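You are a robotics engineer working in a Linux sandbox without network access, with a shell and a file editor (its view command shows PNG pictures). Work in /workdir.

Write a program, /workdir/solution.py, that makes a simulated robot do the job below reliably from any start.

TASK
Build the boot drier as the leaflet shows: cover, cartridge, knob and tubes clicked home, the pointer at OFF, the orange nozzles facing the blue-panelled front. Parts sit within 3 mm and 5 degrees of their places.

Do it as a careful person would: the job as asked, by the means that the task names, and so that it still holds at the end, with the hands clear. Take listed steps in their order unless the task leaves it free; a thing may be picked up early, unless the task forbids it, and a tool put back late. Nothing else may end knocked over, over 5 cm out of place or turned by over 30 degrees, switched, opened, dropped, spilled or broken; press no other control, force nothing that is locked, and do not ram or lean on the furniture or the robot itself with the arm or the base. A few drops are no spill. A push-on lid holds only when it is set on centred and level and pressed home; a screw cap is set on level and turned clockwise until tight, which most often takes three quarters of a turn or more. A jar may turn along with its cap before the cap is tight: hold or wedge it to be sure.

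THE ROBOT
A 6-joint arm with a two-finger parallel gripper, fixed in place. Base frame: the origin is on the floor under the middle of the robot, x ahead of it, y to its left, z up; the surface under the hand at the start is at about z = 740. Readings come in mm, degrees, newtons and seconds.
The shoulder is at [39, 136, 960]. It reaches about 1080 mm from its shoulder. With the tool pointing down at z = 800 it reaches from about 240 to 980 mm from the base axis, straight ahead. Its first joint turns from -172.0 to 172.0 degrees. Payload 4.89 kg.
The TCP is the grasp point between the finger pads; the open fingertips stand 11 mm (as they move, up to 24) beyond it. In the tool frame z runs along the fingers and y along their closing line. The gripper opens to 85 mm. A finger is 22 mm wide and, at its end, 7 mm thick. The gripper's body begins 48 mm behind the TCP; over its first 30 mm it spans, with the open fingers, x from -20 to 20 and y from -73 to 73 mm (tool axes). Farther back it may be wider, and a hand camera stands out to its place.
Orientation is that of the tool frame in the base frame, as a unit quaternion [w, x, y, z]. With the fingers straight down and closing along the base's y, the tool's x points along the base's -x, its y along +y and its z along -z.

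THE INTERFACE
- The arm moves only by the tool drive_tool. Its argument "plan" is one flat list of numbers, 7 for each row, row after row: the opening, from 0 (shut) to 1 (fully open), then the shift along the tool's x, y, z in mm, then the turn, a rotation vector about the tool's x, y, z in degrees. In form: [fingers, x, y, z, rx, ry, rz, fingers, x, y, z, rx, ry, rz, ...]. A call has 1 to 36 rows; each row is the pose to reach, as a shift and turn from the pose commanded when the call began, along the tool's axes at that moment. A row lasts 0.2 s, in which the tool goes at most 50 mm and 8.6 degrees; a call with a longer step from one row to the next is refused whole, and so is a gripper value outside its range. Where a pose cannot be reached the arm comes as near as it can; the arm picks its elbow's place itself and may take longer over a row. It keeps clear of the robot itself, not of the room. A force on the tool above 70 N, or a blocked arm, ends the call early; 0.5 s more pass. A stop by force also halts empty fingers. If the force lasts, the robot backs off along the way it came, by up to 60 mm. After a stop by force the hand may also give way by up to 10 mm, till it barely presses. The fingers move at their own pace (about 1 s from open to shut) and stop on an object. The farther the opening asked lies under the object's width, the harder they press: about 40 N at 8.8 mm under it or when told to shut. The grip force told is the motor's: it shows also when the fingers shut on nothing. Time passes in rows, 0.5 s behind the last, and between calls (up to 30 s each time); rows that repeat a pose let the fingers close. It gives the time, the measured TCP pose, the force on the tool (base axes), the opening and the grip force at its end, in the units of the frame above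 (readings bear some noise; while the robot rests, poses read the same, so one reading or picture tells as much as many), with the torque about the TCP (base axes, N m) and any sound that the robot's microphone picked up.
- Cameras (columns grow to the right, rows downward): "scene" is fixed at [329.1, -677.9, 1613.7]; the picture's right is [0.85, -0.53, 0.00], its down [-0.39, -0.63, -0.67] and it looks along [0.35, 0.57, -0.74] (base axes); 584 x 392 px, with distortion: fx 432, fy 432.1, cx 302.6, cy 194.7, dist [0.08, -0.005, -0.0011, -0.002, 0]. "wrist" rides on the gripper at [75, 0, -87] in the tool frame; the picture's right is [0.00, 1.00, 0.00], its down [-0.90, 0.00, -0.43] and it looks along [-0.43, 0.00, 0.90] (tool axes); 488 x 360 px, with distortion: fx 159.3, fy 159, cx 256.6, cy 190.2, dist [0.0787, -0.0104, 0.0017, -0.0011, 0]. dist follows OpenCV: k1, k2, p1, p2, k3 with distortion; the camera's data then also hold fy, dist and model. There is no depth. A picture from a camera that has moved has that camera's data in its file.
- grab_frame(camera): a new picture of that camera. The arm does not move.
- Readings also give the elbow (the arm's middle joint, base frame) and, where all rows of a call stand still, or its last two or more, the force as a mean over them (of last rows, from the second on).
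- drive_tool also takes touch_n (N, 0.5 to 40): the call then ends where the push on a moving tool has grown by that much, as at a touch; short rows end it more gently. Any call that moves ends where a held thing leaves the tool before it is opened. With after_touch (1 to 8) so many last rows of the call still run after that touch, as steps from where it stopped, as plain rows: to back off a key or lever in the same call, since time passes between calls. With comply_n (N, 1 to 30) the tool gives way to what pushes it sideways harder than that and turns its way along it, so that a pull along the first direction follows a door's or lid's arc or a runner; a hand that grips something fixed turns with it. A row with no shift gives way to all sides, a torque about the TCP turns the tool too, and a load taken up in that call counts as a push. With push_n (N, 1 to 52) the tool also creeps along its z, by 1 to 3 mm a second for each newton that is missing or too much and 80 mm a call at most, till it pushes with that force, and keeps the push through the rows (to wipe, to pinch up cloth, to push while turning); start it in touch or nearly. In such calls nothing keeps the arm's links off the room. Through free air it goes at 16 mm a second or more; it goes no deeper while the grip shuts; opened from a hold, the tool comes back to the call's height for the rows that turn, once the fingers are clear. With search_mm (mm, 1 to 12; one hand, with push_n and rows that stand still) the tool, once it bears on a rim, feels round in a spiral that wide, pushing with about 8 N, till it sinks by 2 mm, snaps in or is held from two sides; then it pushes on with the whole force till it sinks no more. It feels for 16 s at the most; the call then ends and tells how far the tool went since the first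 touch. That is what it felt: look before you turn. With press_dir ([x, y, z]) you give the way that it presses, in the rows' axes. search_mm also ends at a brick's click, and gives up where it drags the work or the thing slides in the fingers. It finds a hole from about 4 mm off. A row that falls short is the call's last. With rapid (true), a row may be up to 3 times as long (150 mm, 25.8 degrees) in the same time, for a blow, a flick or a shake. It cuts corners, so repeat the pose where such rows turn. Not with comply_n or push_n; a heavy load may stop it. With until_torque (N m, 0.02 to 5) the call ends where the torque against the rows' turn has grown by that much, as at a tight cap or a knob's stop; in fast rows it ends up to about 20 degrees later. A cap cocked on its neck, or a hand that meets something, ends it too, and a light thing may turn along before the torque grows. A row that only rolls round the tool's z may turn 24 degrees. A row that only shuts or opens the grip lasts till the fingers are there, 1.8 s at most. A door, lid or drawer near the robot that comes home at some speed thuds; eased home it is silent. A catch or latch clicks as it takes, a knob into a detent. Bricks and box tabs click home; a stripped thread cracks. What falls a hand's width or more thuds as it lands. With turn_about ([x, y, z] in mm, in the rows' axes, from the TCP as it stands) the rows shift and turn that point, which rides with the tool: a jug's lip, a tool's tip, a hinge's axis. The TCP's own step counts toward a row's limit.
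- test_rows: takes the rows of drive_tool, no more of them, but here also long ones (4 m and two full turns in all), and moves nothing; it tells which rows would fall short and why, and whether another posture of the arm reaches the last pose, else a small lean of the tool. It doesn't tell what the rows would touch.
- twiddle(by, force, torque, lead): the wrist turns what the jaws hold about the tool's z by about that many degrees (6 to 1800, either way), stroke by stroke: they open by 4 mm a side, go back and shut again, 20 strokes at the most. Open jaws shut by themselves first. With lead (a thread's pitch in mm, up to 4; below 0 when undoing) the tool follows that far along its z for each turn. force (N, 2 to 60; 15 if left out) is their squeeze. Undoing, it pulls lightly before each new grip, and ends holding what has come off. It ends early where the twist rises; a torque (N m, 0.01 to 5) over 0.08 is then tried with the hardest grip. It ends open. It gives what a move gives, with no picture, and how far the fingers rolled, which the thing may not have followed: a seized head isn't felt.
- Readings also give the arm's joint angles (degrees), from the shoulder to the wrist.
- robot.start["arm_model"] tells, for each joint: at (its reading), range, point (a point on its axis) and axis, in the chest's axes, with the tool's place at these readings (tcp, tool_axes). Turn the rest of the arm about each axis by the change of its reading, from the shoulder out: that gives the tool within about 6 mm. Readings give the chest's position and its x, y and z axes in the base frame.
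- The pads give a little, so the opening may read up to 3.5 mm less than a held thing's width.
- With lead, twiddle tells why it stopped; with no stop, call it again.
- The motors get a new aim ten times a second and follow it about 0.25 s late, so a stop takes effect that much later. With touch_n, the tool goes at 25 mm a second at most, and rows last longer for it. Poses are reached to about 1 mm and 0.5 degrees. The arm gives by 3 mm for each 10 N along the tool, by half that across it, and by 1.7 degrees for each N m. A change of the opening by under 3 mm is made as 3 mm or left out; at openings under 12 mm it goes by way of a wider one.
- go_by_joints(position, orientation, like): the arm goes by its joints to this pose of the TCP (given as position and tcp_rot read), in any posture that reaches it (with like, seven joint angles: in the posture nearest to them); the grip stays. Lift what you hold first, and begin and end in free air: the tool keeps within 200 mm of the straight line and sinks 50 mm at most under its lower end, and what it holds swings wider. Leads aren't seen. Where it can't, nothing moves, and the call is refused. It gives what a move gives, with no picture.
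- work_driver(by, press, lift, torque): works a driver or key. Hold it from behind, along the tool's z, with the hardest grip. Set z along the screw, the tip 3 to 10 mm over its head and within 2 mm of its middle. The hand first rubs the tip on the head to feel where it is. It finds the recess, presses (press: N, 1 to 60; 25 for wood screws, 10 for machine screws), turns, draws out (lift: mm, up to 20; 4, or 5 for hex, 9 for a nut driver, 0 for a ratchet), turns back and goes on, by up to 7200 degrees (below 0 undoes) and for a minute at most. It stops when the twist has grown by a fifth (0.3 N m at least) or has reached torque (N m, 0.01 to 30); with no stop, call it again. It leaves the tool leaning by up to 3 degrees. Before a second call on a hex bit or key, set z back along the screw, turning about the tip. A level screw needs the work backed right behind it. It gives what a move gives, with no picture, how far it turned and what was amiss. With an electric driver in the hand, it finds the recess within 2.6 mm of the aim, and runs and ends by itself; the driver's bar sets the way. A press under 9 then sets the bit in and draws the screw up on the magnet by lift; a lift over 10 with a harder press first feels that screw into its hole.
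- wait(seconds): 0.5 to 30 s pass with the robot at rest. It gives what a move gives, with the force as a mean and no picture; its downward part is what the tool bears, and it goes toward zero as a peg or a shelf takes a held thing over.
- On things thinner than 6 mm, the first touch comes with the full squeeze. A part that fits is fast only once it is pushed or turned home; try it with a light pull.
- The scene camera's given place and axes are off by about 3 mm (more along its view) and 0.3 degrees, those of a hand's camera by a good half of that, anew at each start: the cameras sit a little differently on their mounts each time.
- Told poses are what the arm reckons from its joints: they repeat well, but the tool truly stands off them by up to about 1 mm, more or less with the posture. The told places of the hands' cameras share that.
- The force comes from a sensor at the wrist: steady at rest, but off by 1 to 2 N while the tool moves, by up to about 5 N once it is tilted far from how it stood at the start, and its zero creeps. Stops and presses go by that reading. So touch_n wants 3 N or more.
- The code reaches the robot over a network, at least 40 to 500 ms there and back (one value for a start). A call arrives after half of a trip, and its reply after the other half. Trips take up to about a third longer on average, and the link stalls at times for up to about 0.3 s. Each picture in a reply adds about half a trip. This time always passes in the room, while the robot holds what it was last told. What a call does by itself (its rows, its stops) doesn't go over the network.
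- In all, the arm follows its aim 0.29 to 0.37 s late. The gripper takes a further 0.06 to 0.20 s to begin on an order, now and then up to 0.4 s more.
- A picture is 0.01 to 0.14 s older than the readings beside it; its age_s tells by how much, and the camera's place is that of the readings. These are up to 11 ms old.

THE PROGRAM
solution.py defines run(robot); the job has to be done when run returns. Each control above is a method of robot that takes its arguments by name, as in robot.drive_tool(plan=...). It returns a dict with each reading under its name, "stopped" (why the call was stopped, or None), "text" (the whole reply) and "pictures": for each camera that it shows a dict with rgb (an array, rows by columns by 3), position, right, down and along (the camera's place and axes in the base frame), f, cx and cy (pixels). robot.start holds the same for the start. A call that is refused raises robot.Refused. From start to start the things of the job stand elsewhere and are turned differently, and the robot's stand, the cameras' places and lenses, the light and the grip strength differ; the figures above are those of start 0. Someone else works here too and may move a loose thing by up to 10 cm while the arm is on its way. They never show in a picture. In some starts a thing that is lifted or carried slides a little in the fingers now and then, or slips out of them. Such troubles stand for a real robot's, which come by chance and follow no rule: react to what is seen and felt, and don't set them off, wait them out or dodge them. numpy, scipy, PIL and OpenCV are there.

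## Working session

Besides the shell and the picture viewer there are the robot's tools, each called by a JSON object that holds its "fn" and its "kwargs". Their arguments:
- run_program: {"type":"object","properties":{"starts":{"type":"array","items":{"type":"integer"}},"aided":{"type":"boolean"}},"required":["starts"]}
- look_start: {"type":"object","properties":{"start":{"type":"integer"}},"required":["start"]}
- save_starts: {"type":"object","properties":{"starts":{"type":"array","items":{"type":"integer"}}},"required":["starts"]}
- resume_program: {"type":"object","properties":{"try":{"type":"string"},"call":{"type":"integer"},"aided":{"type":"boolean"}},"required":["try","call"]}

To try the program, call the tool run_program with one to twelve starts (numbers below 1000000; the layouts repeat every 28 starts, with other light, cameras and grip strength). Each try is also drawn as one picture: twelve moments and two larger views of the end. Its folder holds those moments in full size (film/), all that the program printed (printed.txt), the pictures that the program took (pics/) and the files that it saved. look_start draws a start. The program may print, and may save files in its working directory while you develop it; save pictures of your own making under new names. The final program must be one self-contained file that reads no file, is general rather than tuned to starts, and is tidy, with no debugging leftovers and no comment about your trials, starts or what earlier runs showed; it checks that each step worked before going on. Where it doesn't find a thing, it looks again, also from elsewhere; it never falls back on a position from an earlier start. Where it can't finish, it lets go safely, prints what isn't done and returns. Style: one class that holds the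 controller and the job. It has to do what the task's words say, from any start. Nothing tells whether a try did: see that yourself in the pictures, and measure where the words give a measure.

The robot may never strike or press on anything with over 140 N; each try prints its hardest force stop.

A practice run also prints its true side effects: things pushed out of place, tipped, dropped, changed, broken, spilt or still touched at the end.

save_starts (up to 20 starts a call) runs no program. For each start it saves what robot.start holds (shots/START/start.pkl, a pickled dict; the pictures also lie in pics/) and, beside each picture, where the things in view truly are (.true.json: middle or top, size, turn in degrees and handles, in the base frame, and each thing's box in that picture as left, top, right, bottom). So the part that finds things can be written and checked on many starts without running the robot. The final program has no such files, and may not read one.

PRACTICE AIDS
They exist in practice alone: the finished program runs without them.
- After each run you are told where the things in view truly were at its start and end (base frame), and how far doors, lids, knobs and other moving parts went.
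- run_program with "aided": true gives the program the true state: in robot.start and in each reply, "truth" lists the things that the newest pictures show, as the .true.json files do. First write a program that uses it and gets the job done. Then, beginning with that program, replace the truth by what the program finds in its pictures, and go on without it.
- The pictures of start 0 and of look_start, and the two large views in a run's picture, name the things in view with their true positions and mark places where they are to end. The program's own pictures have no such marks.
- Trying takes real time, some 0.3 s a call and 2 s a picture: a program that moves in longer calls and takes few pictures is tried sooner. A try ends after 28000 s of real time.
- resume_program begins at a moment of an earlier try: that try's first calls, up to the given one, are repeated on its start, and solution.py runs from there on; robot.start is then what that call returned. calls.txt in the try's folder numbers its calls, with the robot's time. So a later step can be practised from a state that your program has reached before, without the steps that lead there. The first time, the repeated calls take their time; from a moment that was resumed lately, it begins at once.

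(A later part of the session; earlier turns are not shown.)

```bash
cd /workdir && cat src/3_arm.py src/9_debug.py lg.sh build.sh dev.py
```

```text
# ---------------------------------------------------------------- the arm

SHOULDER = np.array([60.0, 0.0, 960.0])
UPPER_ARM, FOREARM, SIDESTEP, WRIST, HAND = 425.0, 392.0, 134.0, 100.0, 242.0
DOWN = turn(Y * 180)
ARM_RADII = [52] * 4 + [48] * 3


def joints_for(tools):
    """Rows of swing, shoulder, elbow and the hand's pitch, lean and roll, in radians."""
    tools = np.reshape(tools, (-1, 4, 4))
    x, y, z = (tools[:, :3, 3] - HAND * tools[:, :3, 2] - SHOULDER).T
    swing = np.arctan2(y, x) - np.arcsin(SIDESTEP / np.maximum(np.hypot(x, y), SIDESTEP))
    m = Rotation.from_rotvec(-swing[:, None] * Z).as_matrix() @ tools[:, :3, :3] @ DOWN[:3, :3]
    pitch, roll = np.arctan2(m[:, 0, 2], m[:, 2, 2]), np.arctan2(m[:, 1, 0], m[:, 1, 1])
    lean = -np.arcsin(np.clip(m[:, 1, 2], -1, 1))
    out, up = x * np.cos(swing) + y * np.sin(swing) - WRIST * np.cos(pitch), z + WRIST * np.sin(pitch)
    elbow = np.arccos(np.clip((out ** 2 + up ** 2 - UPPER_ARM ** 2 - FOREARM ** 2) / (2 * UPPER_ARM * FOREARM), -1, 1))
    shoulder = np.arctan2(out, up) - np.arctan2(FOREARM * np.sin(elbow), UPPER_ARM + FOREARM * np.cos(elbow))
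    return np.c_[swing, shoulder, elbow, pitch, lean, roll]


def joint_margin(joints):
    """How far (degrees) the joints are from the ends of the ranges that the job keeps to."""
    degrees = np.degrees(joints)
    return np.minimum(degrees - (-160, -60, 12, -75, -65, -173), (160, 108, 158, 60, 65, 173) - degrees).min(1)


def arm_points(joints):
    """The middle of the wrist, then the centres of balls that fill the wrist's first link and the forearm."""
    swing, shoulder, elbow, pitch = joints[:, :4].T
    ahead = np.c_[np.cos(swing), np.sin(swing), 0 * swing]
    left = np.cross(Z, ahead)

    def link(angle):
        return np.sin(angle)[:, None] * ahead + np.cos(angle)[:, None] * Z

    forearm, wrist = link(shoulder + elbow), link(pitch + np.pi / 2)
    end = SHOULDER + UPPER_ARM * link(shoulder) + FOREARM * forearm
    return np.stack([end + SIDESTEP * left + WRIST * wrist, end + SIDESTEP * left - 15 * wrist, end + 65 * left,
                     end - 5 * left] + [end - back * forearm for back in (70, 150, 230)], axis=1)


def tools_at(joints):
    tools = np.tile(np.eye(4), (len(joints), 1, 1))
    tools[:, :3, :3] = (Rotation.from_rotvec(joints[:, :1] * Z)
                        * Rotation.from_euler("YXZ", joints[:, 3:])).as_matrix() @ DOWN[:3, :3]
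    tools[:, :3, 3] = arm_points(joints)[:, 0] + HAND * tools[:, :3, 2]
    return tools


def straight(start, goal, step):
    """Poses along the straight line from one pose to another, at most step apart."""
    way, twist = goal[:3, 3] - start[:3, 3], rotation_of(inverse(start) @ goal)
    count = int(max(np.linalg.norm(way) / step, np.linalg.norm(twist) / min(step, 6))) + 1
    return np.array([shift(way * k / count) @ start @ turn(twist * k / count) for k in range(1, count + 1)])


def swinging(start, goal):
    """Poses from one pose to another as the joints turn evenly."""
    first, last = joints_for([start, goal])
    probe = tools_at(np.linspace(first, last, 21))
    steps = inverse(probe[:-1]) @ probe[1:]
    count = int(20 * max(np.linalg.norm(steps[:, :3, 3], axis=1).max() / 40,
                         np.linalg.norm(rotation_of(steps), axis=1).max() / 7)) + 1
    return tools_at(np.linspace(first, last, count + 1)[1:])


def raised(pose, level, way):
    """The pose drawn back along a way up to a level, and in towards the shoulder as far as reach demands."""
    pose = shift(way * (level - pose[2, 3]) / max(way[2], 0.5)) @ pose
    inward = (SHOULDER - pose[:3, 3]) * (1, 1, 0)
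    choices = np.array([shift(inward * share) @ pose for share in np.arange(0, 0.5, 0.01)])
    return choices[np.argmax(joints_for(choices)[:, 2] > np.radians(14))]


def hand_down(position, yaw, lean=0.0):
    return shift(position) @ turn(Z * yaw) @ DOWN @ turn(Y * lean)


# ================================================================ DEBUG (not in the final build)
import pickle as _pickle, time as _time, traceback as _tb
_NAMES = {'blower unit': 'unit', 'orange boot nozzle': 'nozzle', 'yellow glove cap': 'cap', 'air filter': 'filter', 'long tube': 'long tube', 'short tube': 'short tube', 'blue filter cover': 'cover', 'green scent cartridge': 'cartridge', 'timer knob': 'knob'}
_S = Record(log=None, now=0.0, pics=[], truth=None, fits=[], calls=0, me=None)
def _r(a, n=1): return np.round(np.asarray(a, float), n).tolist()
def _log(*a):
    if _S.log is None: _S.log = open('log.txt', 'w')
    print(f'{_S.now:6.1f} c{_S.calls}', *a, file=_S.log, flush=True)
def _err(name, pose, middle):
    if not _S.truth: return ''
    c = carry(pose, middle); T = [t for t in _S.truth if _NAMES.get(t['name']) == name]
    if not T: return '(no truth)'
    t = min(T, key=lambda t: np.linalg.norm(c - t['centre']))
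    return f"err {_r(c - t['centre'])} yaw {wrap(heading(pose[:, 0]) - t['yaw']):.1f} tilt {angle_between(pose[:3, 2], Z):.1f}/{t['tilt']}"
_print = print
def print(*a, **k):
    if k: _print(*a, **k)
    elif str(a[0])[:8] in ('Not done', 'The boot', 'Stopping', 'Could no', 'Tracebac'): _print(*a); _log(*a)
_fit0, _fit_part0 = fit, fit_part
def fit(*a, **k):
    f = _fit0(*a, **k); _S.fits.append(round(f.score, 2)); return f
def fit_part(*a, **k):
    n = len(_S.fits); f = _fit_part0(*a, **k); del _S.fits[n:]; _S.fits.append(round(f.score, 2)); return f
class _Debug(BootDrier):
    def take(s, reply):
        _S.now = reply['time']; _S.calls += reply is not s.robot.start
        if reply.get('truth'): _S.truth = reply['truth']
        if reply.get('heard'): _log('   heard', reply['heard'])
        if reply.get('stopped') and 'as much as was asked' not in reply['stopped']: _log('   stopped', reply['stopped'][:90])
        return super().take(reply)
    def look(s):
        v = super().look(); v.index = len(_S.pics) + 1
        _S.pics.append(dict(tool=s.tool, width=s.width, white=s.white, mount=s.mount, unit=s.unit, done=len(s.done), seated=bool(s.seated), truth=_S.truth, time=_S.now,
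                            held=s.held and (s.held.kind.name, s.held.in_hand), loose=[(p.kind.name, p.pose) for p in s.loose], fixtures=s.fixtures))
        return v
    def survey(s):
        super().survey()
        _log('survey mount', _r(s.mount[:3, 3]), _r(rotation_of(s.mount), 2), 'table', _r(s.table), 'unit', _r(s.unit[:2, 3]), round(heading(s.unit[:, 0])), 'fixtures', len(s.fixtures), 'spots', len(s.spots))
    def take_stock(s, views, *a):
        old = list(s.loose); super().take_stock(views, *a)
        _log('stock', [(p.kind.name, _r(carry(p.pose, p.kind.middle), 0), round(angle_between(p.pose[:3, 2], Z))) for p in s.loose if not any(p is o for o in old)])
    def choose_grip(s, part, step):
        t = _time.process_time(); g, w, target = super().choose_grip(part, step); T = part.pose @ g
        _log(f'plan {part.kind.name} tcp {_r(g[:3, 3])} w{w} lean {angle_between(T[:3, 2], -Z):.0f} effort {s.effort(T[None], w, part)[0]:.0f} joints {_r(np.degrees(joints_for(T)[0]), 0)}', 'direct' if target is step else 'STOPOVER', f'{_time.process_time() - t:.1f}s')
        return g, w, target
    def inspect(s, part, view):
        _S.fits.clear(); old = carry(part.pose, part.kind.middle)
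        try: super().inspect(part, view)
        finally: _log(f'  inspect p{view.index}', part.kind.name, _r(_S.fits, 2), 'moved', _r(carry(part.pose, part.kind.middle) - old), _err(part.kind.name, part.pose, part.kind.middle))
    def track_held(s, view):
        _S.fits.clear(); p = s.held; old = p.in_hand; super().track_held(view); d = p.in_hand @ inverse(old)
        _log(f'  held p{view.index}', _r([_S.fits[0], max(_S.fits[1:3]), max(_S.fits[3:6]), max(_S.fits[6:])], 2), 'w', s.width, 'change', _r(d[:3, 3]), _r(rotation_of(d)), _err(p.kind.name, s.tool @ p.in_hand, p.kind.middle))
    def track_unit(s, view):
        _S.fits.clear(); old = s.unit
        try: super().track_unit(view)
        finally: _log(f'  unit p{view.index}', _r(_S.fits[:1], 2), 'moved', _r((s.unit - old)[:3, 3]), _r(wrap(heading(s.unit[:, 0]) - heading(old[:, 0])), 2), _err('unit', s.unit, Z * 43))
    def _off(s):
        if not s.held: return f'z {s.tool[2, 3]:.1f}'
        o = s.misfit(s.tool @ s.held.in_hand, s.held.target); return f'aside {o.aside:.1f} above {o.above:.1f} tilt {o.tilt:.1f} twist {o.twist:.1f} lean {angle_between(s.tool[:3, 2], -Z):.0f}'
    def lower(s, d):
        a = s._off(); super().lower(d); _log('  lower', a, '->', s._off(), _r(s.force))
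    def push(s, f, **k):
        super().push(f, **k); _log('  push', f, list(k), s._off(), _r(s.force), 'w', s.width)
    def check_seat(s, step):
        _S.fits.clear(); part = s.seated
        try: super().check_seat(step)
        finally:
            o = s.misfit(part.pose, step)
            _log(f'  seat p{len(_S.pics)}', _r(_S.fits[1:], 2), ' '.join(f'{k} {v:.1f}' for k, v in vars(o).items()), 'CLICKED' if s.clicked else '', _err(part.kind.name, part.pose, part.kind.middle))
    def review(s):
        _S.fits.clear(); super().review(); _log('REVIEW', _S.fits, [t.kind.name for t in s.todo])
    def carry_out(s, step):
        _log('STEP', len(s.done), step.kind.name, s.attempt)
        try: return super().carry_out(step)
        except Exception as e:
            _log('TROUBLE', e); raise
class _Robot:
    def __init__(s, r): s.r = r
    def __getattr__(s, k): return getattr(s.r, k)
    def grab_frame(s, **k):
        o = s.r.grab_frame(**k); _S.calls += 1
        if o.get('truth'): _S.truth = o['truth']
        return o
def run(robot):
    me = _Debug(_Robot(robot))
    try: me.run()
    except Exception: _log(_tb.format_exc()); _print(_tb.format_exc()[-600:])
    _log('END', len(me.done))
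    _pickle.dump(_S.pics, open('pics.pkl', 'wb'))
#!/bin/bash
# lg.sh run from to [pattern]  (times)
awk -v a=${2:-0} -v b=${3:-99999} '$1+0>=a && $1+0<=b' runs/$1/log.txt | grep -E "${4:-.}" | sed 's/^ *//; s/, /,/g; s/   */ /g; s/stopped stopped/stopped/; s/; the commanded.*//; s/ (stopped in row \([0-9]*\): the force on the tool changed.*/ touch row \1/' | cut -c1-${W:-190}
#!/bin/bash
# ./build.sh [final]  -> solution.py (with the debug layer unless final) and sol.py (never with it)
cd /workdir && cat src/[0-8]_*.py > sol.py && if [ "$1" = final ]; then cp sol.py solution.py; else cat sol.py src/9_debug.py > solution.py; fi
import glob, json, pickle, numpy as np, cv2
def truth(n):
    T={}
    for c in ['scene','wrist']:
        for t in json.load(open(f'/workdir/shots/{n%28}/pics/000_{c}.true.json'))['things']:
            T[(t['name'],tuple(t['centre']))]=t
    return list(T.values())
NAMES={'blower unit':'unit','orange boot nozzle':'nozzle','yellow glove cap':'cap','air filter':'filter','long tube':'long tube','short tube':'short tube','blue filter cover':'cover','green scent cartridge':'cartridge','timer knob':'knob'}
def pic(f):
    d=json.load(open(f[:-4]+'.json')); d['rgb']=cv2.imread(f)[...,::-1].copy(); return d
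def pics(run,cam='wrist'):
    return [pic(f) for f in sorted(glob.glob(f'/workdir/runs/{run}/pics/*_{cam}.png'))]
def tool_of(p):
    import sol
    CAM=np.eye(4); CAM[:3,:3]=np.array([[0,1,0],[-0.9024,0,-0.4309],[-0.4309,0,0.9024]]).T; CAM[:3,3]=75,0,-87
    return sol.make_view(p,np.ones(3)).told@np.linalg.inv(CAM)
def views_of(P,white=None,opening=85,mount=np.eye(4)):
    import sol
    white=sol.neutral_colour([p['rgb']+2. for p in P]) if white is None else white
    return [sol.make_view(p,white,mount,tool_of(p),opening) for p in P]
def show(v,items=(),k=1,mask=True):
    import sol
    I=np.clip(sol.picture_map(v,'rgb')[...,::-1]*190,0,255).astype(np.uint8)
    if mask: I[...,2]=np.where(v.free>0,I[...,2],np.minimum(I[...,2].astype(int)+60,255))
    I=cv2.resize(I,None,fx=k,fy=k,interpolation=cv2.INTER_CUBIC)
    for feats,pose in items:
        for f in feats:
            pts,_=sol.contour(v,f,pose)
            for u in (sol.project(v,sol.carry(pose,pts))+.5)*k-.5: cv2.circle(I,tuple(np.round(u).clip(-1e4,1e4).astype(int)),0 if k<3 else 1,(255,0,255),-1)
    return I
def load_run(run):
    """list of records (index 1..) with view and the state at each look"""
    import sol
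    L=pickle.load(open(f'/workdir/runs/{run}/pics.pkl','rb')); F=sorted(glob.glob(f'/workdir/runs/{run}/pics/*_wrist.png'))
    K={k.name:k for k in (sol.FILTER,sol.COVER,sol.CARTRIDGE,sol.KNOB,sol.CAP,sol.LONG_TUBE,sol.SHORT_TUBE,sol.NOZZLE)}
    white=L[-1]['white']; mount=L[-1]['mount']
    def get(i):
        d=sol.Record(**L[i-1]); d.view=sol.make_view(pic(F[i]),white,mount,d.tool,np.clip(d.width,0,85))
        d.loose=[sol.Record(kind=K[n],pose=p,views=[]) for n,p in d.loose]
        if d.held: d.held=sol.Record(kind=K[d.held[0]],in_hand=d.held[1])
        d.things=[(p.kind.features,p.pose) for p in d.loose]+([(d.held.kind.features,d.tool@d.held.in_hand)] if d.held else [])
        if d.unit is not None: d.things.append((sol.unit_features(sol.STEPS[:d.done]),d.unit))
        return d
    return get
def crop(v,items,point,half=60,k=3):
    import sol
    I=show(v,items,k,False); c=(sol.project(v,np.array(point,float))+.5)*k-.5
    return cv2.getRectSubPix(I,(2*half*k,2*half*k),(float(c[0]),float(c[1])))
def true_of(d,name):
    return [t for t in d.truth if NAMES.get(t['name'])==name]
```

```bash
cd /workdir && W=170 ./lg.sh 015_start20 0 700 | head -90
```

```text
57.1 c27 stock [('long tube',[714.0,-589.0,822.0],0),('long tube',[704.0,-7.0,823.0],0),('short tube',[700.0,-81.0,792.0],0),('short tube',[719.0,-515.0,792.0],0),('nozzl
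57.1 c27 survey mount [0.9,-0.1,2.4] [-0.08,0.15,-0.0] table 740.5 unit [714.9,-291.3] -93 fixtures 8 spots 1425
57.1 c27 STEP 0 filter 0
57.1 c27 plan filter tcp [0.0,6.1,24.5] w72 lean 30 effort 15 joints [-48.0,79.0,29.0,-28.0,12.0,-159.0] direct 0.5s
99.6 c31 inspect p12 filter [0.88,0.87,0.55,0.86,0.85,0.55,0.95] moved [0.4,0.9,0.1] err [-0.7,-1.7,0.6] yaw 0.5 tilt 0.0/0
122.3 c39 held p13 [0.83,0.84,0.85,0.85] w 72.0 change [0.2,0.9,-0.3] [0.0,-0.1,0.3] err [-0.2,-0.9,1.0] yaw -0.1 tilt 0.5/0
122.3 c39 unit p13 [0.81] moved [-0.2,0.3,-0.1] -0.07 err [-1.3,-1.0,0.4] yaw 0.4 tilt 0.0/0
129.3 c42 lower aside 0.5 above 19.6 tilt 0.3 twist 0.1 lean 30 -> aside 0.2 above 7.6 tilt 0.2 twist 0.1 lean 30 [0.4,-0.2,0.7]
133.6 c45 unit p14 [0.71] moved [0.1,-0.2,-0.1] 0.03 err [-1.3,-1.2,0.3] yaw 0.4 tilt 0.0/0
133.6 c45 seat p14 [0.97,0.96] aside 0.3 above 1.3 tilt 0.1 twist 0.0 err [-0.5,-1.5,1.6] yaw -179.6 tilt 0.1/0
133.6 c45 STEP 1 cover 0
133.6 c45 plan cover tcp [0.0,-0.0,28.0] w58 lean 0 effort 2 joints [-23.0,17.0,135.0,-0.0,-0.0,-70.0] direct 0.6s
146.8 c49 inspect p15 cover [0.93,0.44,0.92,0.92,0.5,0.91,0.94] moved [-0.0,0.5,-0.1] err [-0.0,-0.7,0.4] yaw -179.7 tilt 0.0/0
169.5 c57 held p16 [0.82,0.82,0.82,0.8] w 58.0 change [0.1,-0.4,-0.5] [0.0,0.0,-0.3] err [-0.9,-1.3,0.9] yaw 179.7 tilt 0.2/0
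169.5 c57 unit p16 [0.81] moved [0.0,0.2,-0.2] 0.03 err [-1.2,-1.1,0.2] yaw 0.5 tilt 0.0/0
178.7 c61 lower aside 0.5 above 19.9 tilt 0.2 twist -0.3 lean 0 -> aside 0.2 above 2.2 tilt 0.2 twist -0.3 lean 0 [0.1,-0.6,1.0]
181.0 c62 heard snap
182.4 c63 push 28 ['comply_n'] aside 0.2 above 1.0 tilt 0.2 twist -0.2 lean 0 [4.4,-2.6,7.6] w 58.0
187.2 c66 unit p17 [0.78] moved [0.0,-0.0,0.0] -0.06 err [-1.2,-1.1,0.2] yaw 0.4 tilt 0.0/0
187.2 c66 seat p17 [0.96] aside 0.2 above 0.0 tilt 0.2 twist -0.2 CLICKED err [-0.1,-0.9,0.2] yaw 0.2 tilt 0.2/0
187.2 c66 STEP 2 cartridge 0
187.2 c66 plan cartridge tcp [14.0,0.0,48.1] w32 lean 27 effort 12 joints [-49.0,43.0,100.0,-22.0,-16.0,-34.0] direct 1.6s
200.2 c70 inspect p18 cartridge [0.9,0.55,0.87,0.7,0.52,0.6,0.85] moved [-0.1,0.3,-0.0] err [0.1,-1.8,0.7] yaw -0.1 tilt 87.0/87
227.6 c78 held p19 [0.6,0.62,0.54,0.71] w 32.1 change [-0.5,-0.3,-0.5] [-0.0,0.0,-0.5] err [-0.7,-0.6,-1.9] yaw -0.3 tilt 0.7/1
227.6 c78 unit p19 [0.8] moved [-0.2,-0.5,0.2] 0.01 err [-1.4,-1.6,0.4] yaw 0.4 tilt 0.0/0
234.2 c81 lower aside 0.3 above 19.9 tilt 0.2 twist 0.0 lean 60 -> aside 0.6 above 8.0 tilt 0.3 twist 0.0 lean 60 [-1.2,-2.4,0.1]
242.5 c82 stopped in row 6: it sank and bears again,or is held from two sides
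244.0 c83 push 10 ['search_mm'] aside 1.2 above 7.7 tilt 0.8 twist 0.0 lean 60 [-1.2,-2.0,1.2] w 32.1
245.8 c84 TROUBLE the cartridge did not find its seat
245.8 c84 STEP 2 cartridge 1
251.5 c88 held p20 [0.62,0.62,0.57,0.76] w 32.1 change [-5.0,0.2,3.8] [-0.0,16.7,0.2] err [1.7,6.1,-2.8] yaw -0.0 tilt 16.8/1
251.5 c88 unit p20 [0.79] moved [0.2,0.1,0.2] 0.02 err [-1.2,-1.5,0.5] yaw 0.4 tilt 0.0/0
254.4 c90 held p21 [0.78,0.79,0.79,0.83] w 32.1 change [-1.1,0.3,0.7] [-0.0,0.0,0.2] err [2.0,4.3,-6.4] yaw 0.4 tilt 0.1/17
254.4 c90 unit p21 [0.76] moved [0.3,0.3,-0.2] 0.08 err [-0.9,-1.2,0.3] yaw 0.5 tilt 0.0/0
259.9 c92 lower aside 0.3 above 19.9 tilt 0.2 twist 0.0 lean 43 -> aside 0.4 above 7.8 tilt 0.2 twist 0.0 lean 43 [-0.7,-2.5,-1.1]
279.0 c94 push 10 ['search_mm'] aside 6.6 above 8.1 tilt 0.2 twist 0.0 lean 43 [1.6,-2.7,2.5] w 32.1
280.8 c95 TROUBLE the cartridge did not find its seat
280.8 c95 STEP 2 cartridge 2
286.6 c99 held p22 [0.84,0.81,0.8,0.84] w 32.1 change [-0.0,-0.0,0.9] [0.0,0.0,0.1] err [2.2,4.9,-7.3] yaw -0.5 tilt 0.0/18
286.6 c99 unit p22 [0.77] moved [0.2,0.2,0.0] 0.03 err [-0.7,-1.0,0.4] yaw 0.5 tilt 0.0/0
294.8 c103 lower aside 0.8 above 19.2 tilt 0.4 twist 0.0 lean 43 -> aside 0.8 above 6.9 tilt 0.3 twist 0.0 lean 43 [-0.9,-2.1,-0.5]
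313.9 c105 push 10 ['search_mm'] aside 6.9 above 7.5 tilt 0.4 twist 0.0 lean 43 [-1.0,-2.4,-0.1] w 32.1
315.7 c106 TROUBLE the cartridge did not find its seat
315.7 c106 STEP 2 cartridge 3
321.5 c110 held p23 [0.81,0.81,0.8,0.8] w 32.1 change [-0.9,0.1,0.3] [0.0,0.0,0.1] err [2.1,4.8,-8.0] yaw -0.6 tilt 0.4/19
321.5 c110 unit p23 [0.76] moved [-0.0,-0.5,-0.1] -0.04 err [-0.7,-1.5,0.3] yaw 0.5 tilt 0.0/0
326.9 c112 lower aside 0.1 above 19.7 tilt 0.4 twist 0.0 lean 43 -> aside 0.3 above 6.2 tilt 0.4 twist 0.0 lean 43 [-0.5,-2.3,-0.3]
346.0 c114 push 10 ['search_mm'] aside 2.7 above 6.6 tilt 0.6 twist 0.0 lean 44 [-0.7,0.4,3.1] w 31.6
349.8 c116 push 28 ['comply_n'] aside 3.3 above 6.6 tilt 1.1 twist 0.0 lean 44 [2.7,1.0,8.3] w 31.6
354.6 c119 unit p24 [0.83] moved [-0.5,0.1,0.2] -0.12 err [-1.2,-1.5,0.5] yaw 0.4 tilt 0.0/0
354.6 c119 seat p24 [0.1,0.13] aside 3.3 above 6.6 tilt 1.1 twist 0.0 err [-19.0,-43.8,7.0] yaw 159.9 tilt 1.0/180
354.6 c119 TROUBLE the cartridge does not stand in its seat
354.6 c119 STEP 2 cartridge 4
368.9 c127 stock [('cartridge',[690.0,-214.0,829.0],180)]
368.9 c127 plan cartridge tcp [-0.0,-13.1,0.9] w28 lean 45 effort 10 joints [-42.0,47.0,68.0,36.0,29.0,147.0] STOPOVER 6.3s
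389.6 c131 inspect p28 cartridge [0.81,0.8,0.55,0.56,0.81] moved [0.1,0.4,-0.0] err [0.5,-1.1,0.4] yaw 94.3 tilt 180.0/180
421.5 c141 held p29 [0.66,0.68,0.78,0.84] w 28.0 change [-3.6,0.2,5.3] [-0.0,0.0,0.0] err [1.0,0.6,-5.8] yaw -142.2 tilt 87.0/87
426.3 c143 lower aside 6.4 above 0.7 tilt 0.5 twist 0.0 lean 48 -> aside 5.5 above 0.3 tilt 0.5 twist 0.0 lean 48 [-0.4,-2.0,-0.7]
430.6 c146 inspect p30 cartridge [0.87,0.78,0.7,0.65,0.87] moved [0.7,-1.4,0.4] err [0.7,-0.0,-4.5] yaw -160.3 tilt 86.5/87
430.6 c146 STEP 2 cartridge 5
430.6 c146 plan cartridge tcp [-0.0,-11.4,51.4] w32 lean 42 effort 153 joints [-30.0,29.0,127.0,18.0,-38.0,-121.0] direct 1.7s
450.4 c151 inspect p31 cartridge [0.87,0.85,0.65,0.51,0.97] moved [-1.7,-1.1,5.2] err [-1.0,-1.1,0.6] yaw -160.1 tilt 87.0/87
477.5 c159 held p32 [0.88,0.88,0.86,0.95] w 31.2 change [0.4,0.6,-0.5] [-0.0,-0.0,0.1] err [-0.9,-1.2,-0.3] yaw -100.8 tilt 0.0/0
477.5 c159 unit p32 [0.78] moved [-0.4,0.4,0.2] 0.14 err [-1.5,-1.1,0.6] yaw 0.5 tilt 0.0/0
485.6 c163 lower aside 0.4 above 19.0 tilt 0.0 twist 0.0 lean 45 -> aside 0.2 above 10.9 tilt 0.0 twist 0.0 lean 45 [-0.1,-1.0,-0.4]
493.6 c164 stopped in row 6: it sank and bears again,or is held from two sides
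495.0 c165 push 10 ['search_mm'] aside 0.7 above 9.1 tilt 1.7 twist 0.0 lean 45 [0.9,-2.4,1.8] w 31.2
496.8 c166 TROUBLE the cartridge did not find its seat
496.8 c166 STEP 2 cartridge 6
502.5 c170 held p33 [0.95,0.95,0.93,0.98] w 31.2 change [0.2,0.2,-0.5] [-0.0,-0.0,-0.0] err [-1.1,-0.9,0.2] yaw -100.8 tilt 0.1/1
502.5 c170 unit p33 [0.8] moved [0.1,-0.0,-0.0] 0.0 err [-1.5,-1.1,0.6] yaw 0.5 tilt 0.0/0
509.3 c173 lower aside 0.5 above 18.4 tilt 0.1 twist 0.0 lean 45 -> aside 0.3 above 10.0 tilt 0.0 twist 0.0 lean 45 [0.2,-1.1,1.7]
517.5 c174 stopped in row 6: it sank and bears again,or is held from two sides
519.0 c175 push 10 ['search_mm'] aside 0.8 above 9.4 tilt 2.2 twist 0.0 lean 46 [0.4,-2.4,1.1] w 31.2
520.8 c176 TROUBLE the cartridge did not find its seat
520.8 c176 STEP 2 cartridge 7
526.6 c180 held p34 [0.94,0.94,0.93,0.97] w 31.2 change [0.1,-0.1,0.1] [-0.0,0.0,-0.2] err [0.3,-1.2,-0.0] yaw -100.6 tilt 0.4/2
526.6 c180 unit p34 [0.77] moved [-0.0,-0.1,0.0] -0.03 err [-1.5,-1.2,0.7] yaw 0.5 tilt 0.0/0
532.0 c182 lower aside 0.3 above 20.0 tilt 0.3 twist 0.0 lean 45 -> aside 1.3 above 9.6 tilt 0.5 twist 0.0 lean 45 [0.1,-0.5,0.7]
539.6 c183 stopped in row 6: it sank and bears again,or is held from two sides
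541.0 c184 push 10 ['search_mm'] aside 1.3 above 9.4 tilt 1.6 twist 0.0 lean 46 [1.2,-1.4,1.7] w 31.2
542.9 c185 TROUBLE the cartridge did not find its seat
542.9 c185 STEP 2 cartridge 8
548.7 c189 held p35 [0.97,0.97,0.96,0.99] w 31.2 change [0.2,0.4,0.1] [-0.0,0.0,-0.2] err [0.4,-0.9,0.1] yaw -100.5 tilt 0.3/2
548.7 c189 unit p35 [0.79] moved [0.2,-0.1,0.1] 0.0 err [-1.3,-1.3,0.7] yaw 0.5 tilt 0.0/0
556.7 c193 lower aside 0.6 above 19.0 tilt 0.3 twist 0.0 lean 45 -> aside 1.6 above 10.5 tilt 0.3 twist 0.0 lean 45 [-0.2,-0.8,-0.9]
565.2 c194 stopped in row 6: it sank and bears again,or is held from two sides
566.7 c195 push 10 ['search_mm'] aside 1.4 above 9.6 tilt 2.2 twist 0.0 lean 46 [0.4,-1.9,0.9] w 31.2
568.5 c196 TROUBLE the cartridge did not find its seat
568.5 c196 STEP 2 cartridge 9
```

```bash
cd /workdir && W=170 ./lg.sh 015_start12 0 700 | head -90
```

```text
44.6 c27 stock [('long tube',[843.0,-400.0,822.0],0),('long tube',[414.0,-825.0,822.0],0),('short tube',[467.0,-773.0,792.0],0),('short tube',[794.0,-455.0,792.0],0),('no
44.6 c27 survey mount [-1.6,-0.5,-1.8] [0.04,0.04,0.23] table 739.8 unit [469.9,-478.2] -127 fixtures 8 spots 1295
44.6 c27 STEP 0 filter 0
44.6 c27 plan filter tcp [0.0,-0.0,32.7] w44 lean 0 effort 4 joints [-93.0,47.0,81.0,-0.0,-0.0,-20.0] direct 0.9s
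85.3 c31 inspect p12 filter [0.83,0.82,0.63,0.77,0.74,0.6,0.88] moved [-0.1,0.5,0.1] err [0.4,-0.9,-0.2] yaw 180.0 tilt 0.0/0
106.5 c39 held p13 [0.8,0.8,0.71,0.8] w 44.0 change [0.6,0.8,-0.5] [-0.0,-0.0,-0.1] err [0.5,-0.8,0.5] yaw 179.9 tilt 0.4/0
106.5 c39 unit p13 [0.79] moved [0.0,0.4,0.0] 0.02 err [-0.1,-0.9,-0.2] yaw -0.2 tilt 0.0/0
112.1 c42 lower aside 0.3 above 18.3 tilt 0.3 twist 0.2 lean 0 -> aside 0.4 above 3.2 tilt 0.1 twist 0.2 lean 0 [1.0,0.6,1.4]
115.7 c45 unit p14 [0.66] moved [-0.3,-0.2,-0.1] -0.09 err [-0.3,-1.1,-0.3] yaw -0.3 tilt 0.0/0
115.7 c45 seat p14 [0.95,0.95] aside 0.8 above 1.4 tilt 0.3 twist 0.5 err [1.2,-0.9,1.1] yaw 0.2 tilt 0.3/0
115.7 c45 STEP 1 cover 0
115.7 c45 plan cover tcp [0.0,-0.0,28.0] w58 lean 0 effort 1 joints [-39.0,38.0,97.0,0.0,-0.0,-52.0] direct 0.6s
126.3 c49 inspect p15 cover [0.9,0.42,0.9,0.91,0.43,0.91,0.93] moved [-0.2,0.3,-0.1] err [0.1,-1.8,-0.3] yaw 179.9 tilt 0.1/0
147.1 c57 held p16 [0.82,0.82,0.81,0.85] w 58.1 change [0.2,1.1,-0.0] [-0.0,0.3,0.3] err [0.1,-1.2,-0.2] yaw -179.7 tilt 0.3/0
147.1 c57 unit p16 [0.76] moved [0.2,-0.1,-0.1] 0.12 err [-0.1,-1.2,-0.4] yaw -0.2 tilt 0.0/0
151.9 c59 lower aside 0.4 above 20.2 tilt 0.1 twist -0.1 lean 0 -> aside 0.4 above 1.8 tilt 0.1 twist -0.1 lean 0 [0.2,0.2,1.9]
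153.8 c60 heard snap
154.9 c61 push 28 ['comply_n'] aside 0.3 above 0.4 tilt 0.2 twist -0.1 lean 0 [4.4,-3.4,6.0] w 58.1
158.9 c64 unit p17 [0.68] moved [-0.0,0.2,0.0] -0.12 err [-0.1,-1.0,-0.4] yaw -0.3 tilt 0.0/0
158.9 c64 seat p17 [0.98] aside 0.3 above -0.0 tilt 0.3 twist 0.0 CLICKED err [0.9,-1.3,-0.4] yaw -0.3 tilt 0.2/0
158.9 c64 STEP 2 cartridge 0
158.9 c64 plan cartridge tcp [14.0,-0.0,48.1] w32 lean 27 effort 39 joints [-68.0,44.0,96.0,-15.0,-23.0,124.0] direct 6.2s
181.5 c69 inspect p18 cartridge [0.8,0.55,0.79,0.65,0.52,0.55,0.7] moved [0.2,0.1,-0.0] err [-0.1,-1.9,-0.1] yaw 0.9 tilt 87.0/87
207.1 c79 held p19 [0.77,0.79,0.39,0.83] w 31.1 change [-0.4,0.0,0.5] [0.0,-0.0,-0.4] err [0.1,-0.4,-0.5] yaw -9.1 tilt 0.3/1
207.1 c79 unit p19 [0.66] moved [0.0,-0.7,0.4] 0.03 err [-0.1,-1.7,0.0] yaw -0.3 tilt 0.0/0
211.1 c81 lower aside 0.5 above 20.3 tilt 0.2 twist 0.0 lean 60 -> aside 0.7 above 12.0 tilt 0.3 twist 0.0 lean 60 [0.1,1.4,2.2]
220.7 c82 stopped in row 6: it sank and bears again,or is held from two sides
221.8 c83 push 10 ['search_mm'] aside 0.6 above 9.2 tilt 2.5 twist 0.0 lean 62 [-0.5,-1.1,3.8] w 31.1
223.4 c84 TROUBLE the cartridge did not find its seat
223.4 c84 STEP 2 cartridge 1
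228.0 c88 held p20 [0.8,0.8,0.36,0.81] w 31.1 change [-0.6,-0.1,0.3] [0.0,-0.0,-0.3] err [-0.1,-1.4,0.5] yaw -9.0 tilt 0.4/2
228.0 c88 unit p20 [0.67] moved [-0.0,-0.2,-0.0] -0.02 err [-0.2,-2.0,0.0] yaw -0.3 tilt 0.0/0
232.0 c90 lower aside 0.2 above 20.2 tilt 0.1 twist 0.0 lean 60 -> aside 0.6 above 10.4 tilt 0.4 twist 0.0 lean 60 [0.3,-0.9,2.9]
250.4 c92 push 10 ['search_mm'] aside 1.7 above 8.9 tilt 3.3 twist 0.0 lean 61 [3.5,1.2,4.1] w 31.1
251.9 c93 TROUBLE the cartridge did not find its seat
251.9 c93 STEP 2 cartridge 2
256.5 c97 held p21 [0.79,0.79,0.34,0.84] w 31.1 change [-0.8,0.2,0.2] [-0.0,-0.0,-0.0] err [0.9,-2.8,0.8] yaw -10.1 tilt 0.3/4
256.5 c97 unit p21 [0.67] moved [0.2,-0.0,0.2] -0.02 err [0.0,-2.0,0.2] yaw -0.3 tilt 0.0/0
262.5 c101 lower aside 0.7 above 18.2 tilt 0.2 twist 0.0 lean 60 -> aside 1.0 above 11.5 tilt 0.3 twist 0.0 lean 60 [1.2,-1.1,2.1]
270.6 c102 stopped in row 6: it sank and bears again,or is held from two sides
271.7 c103 push 10 ['search_mm'] aside 2.2 above 9.5 tilt 1.6 twist 0.0 lean 61 [2.0,-1.6,3.9] w 31.1
273.2 c104 TROUBLE the cartridge did not find its seat
273.2 c104 STEP 2 cartridge 3
277.8 c108 held p22 [0.79,0.8,0.8,0.86] w 31.1 change [-0.1,0.1,0.1] [0.0,-0.0,-0.5] err [-0.0,-3.4,0.5] yaw -9.2 tilt 0.4/4
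277.8 c108 unit p22 [0.67] moved [-0.4,0.2,-0.2] 0.07 err [-0.4,-1.8,-0.0] yaw -0.3 tilt 0.0/0
283.8 c112 lower aside 0.8 above 18.3 tilt 0.3 twist 0.0 lean 60 -> aside 0.9 above 12.7 tilt 0.4 twist 0.0 lean 60 [0.5,-0.4,1.9]
302.2 c114 push 10 ['search_mm'] aside 1.1 above 9.2 tilt 1.3 twist 0.0 lean 60 [0.5,-3.5,4.8] w 31.1
303.7 c115 TROUBLE the cartridge did not find its seat
303.7 c115 STEP 2 cartridge 4
308.3 c119 held p23 [0.79,0.82,0.77,0.82] w 31.1 change [0.3,0.6,-0.4] [-0.0,-0.0,0.5] err [0.5,-1.9,0.2] yaw -10.5 tilt 0.2/2
308.3 c119 unit p23 [0.66] moved [0.3,-0.0,0.3] 0.04 err [-0.1,-1.9,0.3] yaw -0.2 tilt 0.0/0
312.4 c121 lower aside 0.3 above 20.4 tilt 0.2 twist 0.0 lean 60 -> aside 0.3 above 9.8 tilt 0.4 twist 0.0 lean 60 [1.0,-0.7,3.9]
319.9 c122 stopped in row 6: it sank and bears again,or is held from two sides
321.0 c123 push 10 ['search_mm'] aside 0.6 above 9.0 tilt 1.1 twist 0.0 lean 61 [0.1,-0.6,3.4] w 31.1
322.6 c124 TROUBLE the cartridge did not find its seat
322.6 c124 STEP 2 cartridge 5
327.2 c128 held p24 [0.77,0.81,0.74,0.81] w 31.1 change [-0.1,-0.1,-0.3] [0.0,-0.0,-0.0] err [0.9,-1.6,0.5] yaw -10.1 tilt 0.2/2
327.2 c128 unit p24 [0.68] moved [-0.3,-0.0,0.1] 0.01 err [-0.4,-1.9,0.4] yaw -0.2 tilt 0.0/0
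332.0 c131 lower aside 0.5 above 18.8 tilt 0.2 twist 0.0 lean 60 -> aside 0.2 above 11.6 tilt 0.3 twist 0.0 lean 60 [1.5,-0.3,1.3]
350.6 c133 push 10 ['search_mm'] aside 2.0 above 8.7 tilt 3.0 twist 0.0 lean 62 [1.7,-0.8,7.1] w 31.4
352.1 c134 TROUBLE the cartridge did not find its seat
352.1 c134 STEP 2 cartridge 6
356.8 c138 held p25 [0.84,0.84,0.82,0.84] w 31.4 change [0.1,-0.1,0.5] [-0.0,-0.0,1.1] err [0.5,-1.8,-0.7] yaw -10.9 tilt 1.0/2
356.8 c138 unit p25 [0.69] moved [-0.1,0.1,-0.3] -0.11 err [-0.4,-1.8,0.1] yaw -0.3 tilt 0.0/0
363.0 c142 lower aside 0.3 above 19.3 tilt 0.4 twist 0.0 lean 60 -> aside 1.0 above 9.7 tilt 0.5 twist 0.0 lean 60 [1.3,-0.6,3.7]
370.4 c143 stopped in row 6: it sank and bears again,or is held from two sides
371.6 c144 push 10 ['search_mm'] aside 1.1 above 9.3 tilt 1.5 twist 0.0 lean 61 [1.8,-0.3,4.1] w 31.4
373.1 c145 TROUBLE the cartridge did not find its seat
373.1 c145 STEP 2 cartridge 7
377.7 c149 held p26 [0.77,0.78,0.76,0.78] w 31.4 change [-0.3,-0.3,0.2] [0.0,-0.0,0.2] err [0.1,-2.3,0.4] yaw -11.3 tilt 0.2/1
377.7 c149 unit p26 [0.68] moved [-0.0,-0.1,0.0] -0.02 err [-0.4,-2.0,0.2] yaw -0.3 tilt 0.0/0
381.7 c151 lower aside 0.5 above 19.8 tilt 0.2 twist 0.0 lean 60 -> aside 0.3 above 10.0 tilt 0.1 twist 0.0 lean 60 [0.4,-0.2,2.9]
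400.1 c153 push 10 ['search_mm'] aside 3.2 above 8.8 tilt 2.3 twist 0.0 lean 62 [-7.3,-3.2,6.7] w 31.1
401.7 c154 TROUBLE the cartridge did not find its seat
401.7 c154 STEP 2 cartridge 8
406.3 c158 held p27 [0.67,0.69,0.69,0.79] w 31.1 change [-0.7,-0.4,0.8] [0.0,-0.0,-0.7] err [-0.3,-2.2,-0.9] yaw -10.9 tilt 0.9/4
406.3 c158 unit p27 [0.67] moved [0.1,0.3,-0.0] 0.02 err [-0.3,-1.7,0.1] yaw -0.3 tilt 0.0/0
410.4 c160 lower aside 0.3 above 19.7 tilt 0.1 twist 0.0 lean 60 -> aside 1.3 above 10.7 tilt 0.2 twist 0.0 lean 60 [-0.7,1.9,2.1]
420.3 c161 stopped in row 6: it sank and bears again,or is held from two sides
421.4 c162 push 10 ['search_mm'] aside 1.3 above 8.9 tilt 2.9 twist 0.0 lean 63 [0.4,0.5,3.6] w 31.1
422.9 c163 TROUBLE the cartridge did not find its seat
422.9 c163 STEP 2 cartridge 9
427.6 c167 held p28 [0.76,0.75,0.76,0.85] w 31.1 change [0.0,0.3,0.2] [-0.0,-0.0,0.5] err [0.6,-2.6,-0.5] yaw -11.6 tilt 0.4/2
427.6 c167 unit p28 [0.68] moved [0.1,0.1,0.2] -0.0 err [-0.2,-1.6,0.3] yaw -0.3 tilt 0.0/0
431.5 c169 lower aside 0.2 above 19.5 tilt 0.2 twist 0.0 lean 60 -> aside 0.5 above 10.2 tilt 0.1 twist 0.0 lean 60 [0.4,1.5,2.3]
449.9 c171 push 10 ['search_mm'] aside 10.4 above 7.9 tilt 2.0 twist 0.0 lean 61 [-0.1,-2.2,4.6] w 31.4
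451.4 c172 TROUBLE the cartridge did not find its seat
451.4 c172 STEP 2 cartridge 10
456.1 c176 held p29 [0.61,0.65,0.3,0.81] w 31.4 change [2.6,-0.6,0.5] [-0.1,-12.5,-1.5] err [0.1,-2.0,0.8] yaw -10.2 tilt 12.4/17
456.1 c176 unit p29 [0.65] moved [0.3,-0.1,-0.1] -0.02 err [0.1,-1.7,0.2] yaw -0.3 tilt 0.0/0
```

```bash
cd /workdir && for r in 014_start0 014_start1 015_start1 015_start3 015_start5 015_start9 015_start18 015_start22; do echo == $r; awk '/STEP 2 /{f=1} /STEP 3 /{f=0} f' runs/$r/log.txt | grep -E "plan|lower|push|heard|stopped|TROUBLE|seat" | sed 's/^ *//; s/, /,/g; s/   */ /g' | cut -c1-160 | head -12; done
```

```text
== 014_start0
157.5 c65 plan cartridge tcp [5.0,-0.0,46.4] w32 lean 49 effort 12 joints [-29.0,59.0,64.0,18.0,-46.0,66.0] direct 1.7s
200.1 c83 lower aside 1.0 above 19.5 tilt 0.1 twist 0.0 lean 32 -> aside 0.9 above 11.4 tilt 0.4 twist 0.0 lean 32 [0.2,1.8,1.1]
205.8 c84 stopped stopped in row 6: it sank and bears again,or is held from two sides; the commanded pose i
206.9 c85 push 10 ['search_mm'] aside 4.8 above 4.3 tilt 1.1 twist 0.0 lean 32 [-0.7,-0.2,0.4] w 31.1
209.9 c87 push 28 ['comply_n'] aside 4.8 above 2.1 tilt 1.5 twist 0.0 lean 32 [6.0,1.0,4.1] w 31.1
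213.9 c90 seat p22 [0.56,0.56] aside 0.2 above 3.5 tilt 0.3 twist 0.0 err [-0.7,-1.0,-1.7] yaw -19.0 tilt 0.4/4
222.8 c94 lower z 891.8 -> z 881.3 [0.1,0.2,1.3]
224.7 c95 heard snap
225.8 c96 push 50 ['comply_n'] z 875.7 [3.6,-2.4,6.9] w 0.0
229.6 c99 seat p23 [0.65] aside 0.5 above -0.2 tilt 0.5 twist 0.0 CLICKED err [-0.3,-0.6,-0.4] yaw -17.8 tilt 0.5/0
== 014_start1
177.4 c65 plan cartridge tcp [-12.1,-7.0,48.1] w32 lean 39 effort 33 joints [-91.0,46.0,94.0,-7.0,39.0,131.0] direct 6.5s
204.4 c72 TROUBLE a move was cut short (stopped in row 9: the force on the tool changed by as much as was asked; the commanded pose now lies on the row's line,a
215.8 c79 plan cartridge tcp [-17.9,-4.8,14.0] w28 lean 15 effort 3 joints [-77.0,43.0,93.0,-15.0,3.0,-69.0] STOPOVER 5.8s
265.0 c93 lower aside 5.6 above 0.1 tilt 0.3 twist 0.0 lean 1 -> aside 2.4 above -0.2 tilt 0.3 twist 0.0 lean 1 [-0.4,0.1,1.3]
268.9 c96 plan cartridge tcp [-13.5,-3.6,48.1] w32 lean 28 effort 29 joints [-39.0,31.0,109.0,24.0,14.0,-30.0] direct 5.5s
309.1 c110 lower aside 0.4 above 19.0 tilt 0.0 twist 0.0 lean 59 -> aside 0.6 above 12.6 tilt 0.3 twist 0.0 lean 59 [2.6,-0.8,0.8]
317.7 c111 stopped stopped in row 6: it sank and bears again,or is held from two sides; the commanded pose i
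318.9 c112 push 10 ['search_mm'] aside 1.1 above 4.4 tilt 1.7 twist 0.0 lean 60 [3.2,-0.7,1.1] w 31.6
321.0 c113 heard snap
322.2 c114 push 28 ['comply_n'] aside 1.5 above 0.3 tilt 2.5 twist 0.0 lean 61 [3.9,-4.5,13.5] w 31.6
326.6 c117 seat p27 [0.48] aside 0.6 above -0.3 tilt 0.2 twist 0.0 CLICKED err [0.6,-1.3,0.0] yaw 167.1 tilt 0.2/2
== 015_start1
180.1 c68 plan cartridge tcp [-18.5,0.0,14.0] w28 lean 3 effort 4 joints [-75.0,46.0,80.0,-1.0,-3.0,109.0] STOPOVER 5.4s
227.1 c83 lower aside 5.6 above 0.6 tilt 0.3 twist 0.0 lean 3 -> aside 1.1 above 0.2 tilt 0.3 twist 0.0 lean 3 [0.1,-0.3,0.3]
231.1 c86 plan cartridge tcp [-11.4,0.0,51.4] w32 lean 42 effort 12 joints [-54.0,29.0,121.0,28.0,32.0,135.0] direct 1.8s
271.7 c102 lower aside 0.3 above 18.6 tilt 0.2 twist 0.0 lean 45 -> aside 0.6 above 5.5 tilt 0.2 twist 0.0 lean 45 [2.0,-0.4,-1.0]
290.6 c104 push 10 ['search_mm'] aside 1.9 above 1.9 tilt 1.4 twist 0.0 lean 46 [2.2,-5.2,2.9] w 31.6
292.7 c105 heard snap
293.9 c106 push 28 ['comply_n'] aside 0.7 above -2.6 tilt 1.7 twist 0.0 lean 47 [1.2,-9.4,11.8] w 31.6
298.3 c109 seat p24 [0.91] aside 0.5 above -0.1 tilt 0.3 twist 0.0 CLICKED err [0.6,-0.6,0.5] yaw 140.2 tilt 0.3/1
== 015_start3
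312.2 c120 plan cartridge tcp [-18.5,0.0,14.0] w28 lean 3 effort 4 joints [-50.0,53.0,67.0,-2.0,-2.0,129.0] STOPOVER 5.5s
354.8 c134 lower aside 6.0 above 0.0 tilt 0.2 twist 0.0 lean 3 -> aside 1.2 above -0.2 tilt 0.2 twist 0.0 lean 3 [-0.6,-0.1,0.7]
358.4 c137 plan cartridge tcp [-11.4,0.0,51.4] w32 lean 42 effort 12 joints [-83.0,40.0,100.0,24.0,36.0,-53.0] direct 1.7s
402.6 c154 lower aside 0.2 above 19.7 tilt 0.3 twist 0.0 lean 45 -> aside 0.9 above 11.1 tilt 0.5 twist 0.0 lean 45 [1.7,-3.3,1.0]
411.4 c155 stopped stopped in row 6: it sank and bears again,or is held from two sides; the commanded pose i
412.6 c156 push 10 ['search_mm'] aside 2.6 above 4.5 tilt 1.5 twist 0.0 lean 46 [1.0,-2.9,0.5] w 31.4
414.5 c157 heard snap
415.6 c158 push 28 ['comply_n'] aside 2.5 above -0.2 tilt 1.9 twist 0.0 lean 47 [2.0,-9.6,10.4] w 31.4
420.1 c161 seat p34 [0.82] aside 0.7 above -0.3 tilt 0.4 twist 0.0 CLICKED err [0.8,0.7,-0.2] yaw 176.6 tilt 0.4/1
== 015_start5
192.3 c66 plan cartridge tcp [-0.0,0.0,48.2] w32 lean 0 effort 0 joints [-49.0,31.0,106.0,-0.0,-0.0,22.0] direct 2.8s
232.9 c80 lower aside 0.5 above 19.5 tilt 0.5 twist 0.0 lean 1 -> aside 0.2 above 9.1 tilt 0.5 twist 0.0 lean 1 [0.2,0.2,1.5]
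242.1 c81 stopped stopped in row 6: it sank and bears again,or is held from two sides; the commanded pose i
243.5 c82 push 10 ['search_mm'] aside 1.2 above 8.5 tilt 1.2 twist 0.0 lean 1 [0.1,-1.0,2.2] w 31.7
245.4 c83 TROUBLE the cartridge did not find its seat
258.9 c91 lower aside 0.3 above 18.3 tilt 0.3 twist 0.0 lean 0 -> aside 1.1 above 8.9 tilt 0.4 twist 0.0 lean 0 [2.7,0.7,1.4]
277.9 c93 push 10 ['search_mm'] aside 2.5 above 8.4 tilt 1.0 twist 0.0 lean 1 [6.7,-0.2,2.7] w 31.7
279.8 c94 TROUBLE the cartridge did not find its seat
290.5 c100 lower aside 0.2 above 19.8 tilt 0.4 twist 0.0 lean 1 -> aside 0.7 above 7.2 tilt 0.4 twist 0.0 lean 1 [1.0,0.1,1.6]
300.1 c101 stopped stopped in row 6: it sank and bears again,or is held from two sides; the commanded pose i
301.5 c102 push 10 ['search_mm'] aside 0.8 above 6.3 tilt 0.7 twist 0.0 lean 1 [0.3,0.1,2.6] w 31.7
305.2 c104 push 28 ['comply_n'] aside 0.8 above 0.9 tilt 0.6 twist 0.0 lean 1 [2.6,-0.6,4.8] w 31.7
== 015_start9
162.2 c66 plan cartridge tcp [-14.6,0.0,25.4] w28 lean 35 effort 9 joints [-67.0,52.0,71.0,18.0,31.0,122.0] STOPOVER 5.6s
211.5 c80 lower aside 0.1 above 5.7 tilt 0.3 twist 0.0 lean 46 -> aside 0.2 above 2.6 tilt 0.5 twist 0.0 lean 46 [0.1,0.9,1.6]
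215.2 c83 plan cartridge tcp [0.0,-0.0,48.2] w32 lean 0 effort 0 joints [-76.0,24.0,120.0,-0.0,-0.0,135.0] direct 3.0s
249.7 c97 lower aside 0.5 above 20.2 tilt 0.2 twist 0.0 lean 0 -> aside 0.7 above 8.1 tilt 0.2 twist 0.0 lean 0 [-0.6,0.2,1.0]
260.6 c98 stopped stopped in row 6: it sank and bears again,or is held from two sides; the commanded pose i
261.8 c99 push 10 ['search_mm'] aside 0.5 above 2.2 tilt 2.0 twist 0.0 lean 2 [-0.1,-0.4,0.6] w 31.3
263.8 c100 heard snap
264.9 c101 push 28 ['comply_n'] aside 0.3 above -2.4 tilt 1.7 twist 0.0 lean 2 [-1.0,-2.2,4.8] w 31.3
269.0 c104 seat p23 [0.85] aside 0.9 above -0.1 tilt 0.6 twist 0.0 CLICKED err [0.6,-1.2,0.3] yaw 78.2 tilt 0.6/2
== 015_start18
233.8 c80 plan cartridge tcp [0.0,0.0,48.2] w32 lean 0 effort 0 joints [-53.0,40.0,89.0,-0.0,0.0,-54.0] direct 2.3s
276.8 c96 lower aside 1.0 above 19.0 tilt 0.2 twist 0.0 lean 0 -> aside 0.2 above 9.9 tilt 0.1 twist 0.0 lean 0 [-0.8,0.2,0.5]
284.2 c97 stopped stopped in row 6: it sank and bears again,or is held from two sides; the commanded pose i
285.7 c98 push 10 ['search_mm'] aside 1.1 above 8.4 tilt 1.4 twist 0.0 lean 1 [-0.2,-0.6,1.6] w 31.6
287.6 c99 TROUBLE the cartridge did not find its seat
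299.3 c105 lower aside 0.3 above 20.5 tilt 0.1 twist 0.0 lean 0 -> aside 1.0 above 8.2 tilt 0.1 twist 0.0 lean 0 [0.1,-0.2,1.6]
307.6 c106 stopped stopped in row 6: it sank and bears again,or is held from two sides; the commanded pose i
309.1 c107 push 10 ['search_mm'] aside 1.1 above 7.8 tilt 1.0 twist 0.0 lean 1 [0.6,0.4,2.6] w 31.6
311.0 c108 TROUBLE the cartridge did not find its seat
322.6 c114 lower aside 0.2 above 19.7 tilt 0.3 twist 0.0 lean 0 -> aside 0.9 above 8.5 tilt 0.2 twist 0.0 lean 0 [-0.8,-0.3,2.2]
338.6 c115 stopped stopped in row 6: it sank and bears again,or is held from two sides; the commanded pose i
340.2 c116 push 10 ['search_mm'] aside 0.9 above 4.1 tilt 1.5 twist 0.0 lean 1 [-0.4,2.9,0.3] w 31.6
== 015_start22
170.8 c67 plan cartridge tcp [16.2,0.0,40.0] w32 lean 3 effort 2 joints [19.0,42.0,90.0,-3.0,-1.0,153.0] STOPOVER 5.4s
213.8 c81 lower aside 6.0 above 0.6 tilt 0.2 twist 0.0 lean 3 -> aside 2.3 above 0.3 tilt 0.2 twist 0.0 lean 3 [-0.7,0.2,0.8]
217.6 c84 plan cartridge tcp [11.4,0.0,51.4] w32 lean 35 effort 19 joints [-17.0,28.0,121.0,21.0,29.0,133.0] direct 1.6s
254.3 c99 lower aside 0.5 above 18.5 tilt 0.3 twist 0.0 lean 45 -> aside 0.7 above 11.3 tilt 0.3 twist 0.0 lean 45 [-0.5,1.9,-1.7]
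266.3 c100 stopped stopped in row 6: it sank and bears again,or is held from two sides; the commanded pose i
267.5 c101 push 10 ['search_mm'] aside 0.3 above 5.2 tilt 2.0 twist 0.0 lean 47 [-0.2,2.8,-1.2] w 31.6
269.4 c102 heard snap
270.5 c103 push 28 ['comply_n'] aside 0.4 above -0.3 tilt 3.0 twist 0.0 lean 48 [7.6,5.3,8.6] w 31.6
274.6 c106 seat p23 [0.93] aside 0.4 above -0.1 tilt 0.3 twist 0.0 CLICKED err [-0.4,0.6,0.9] yaw 149.7 tilt 0.3/1
```

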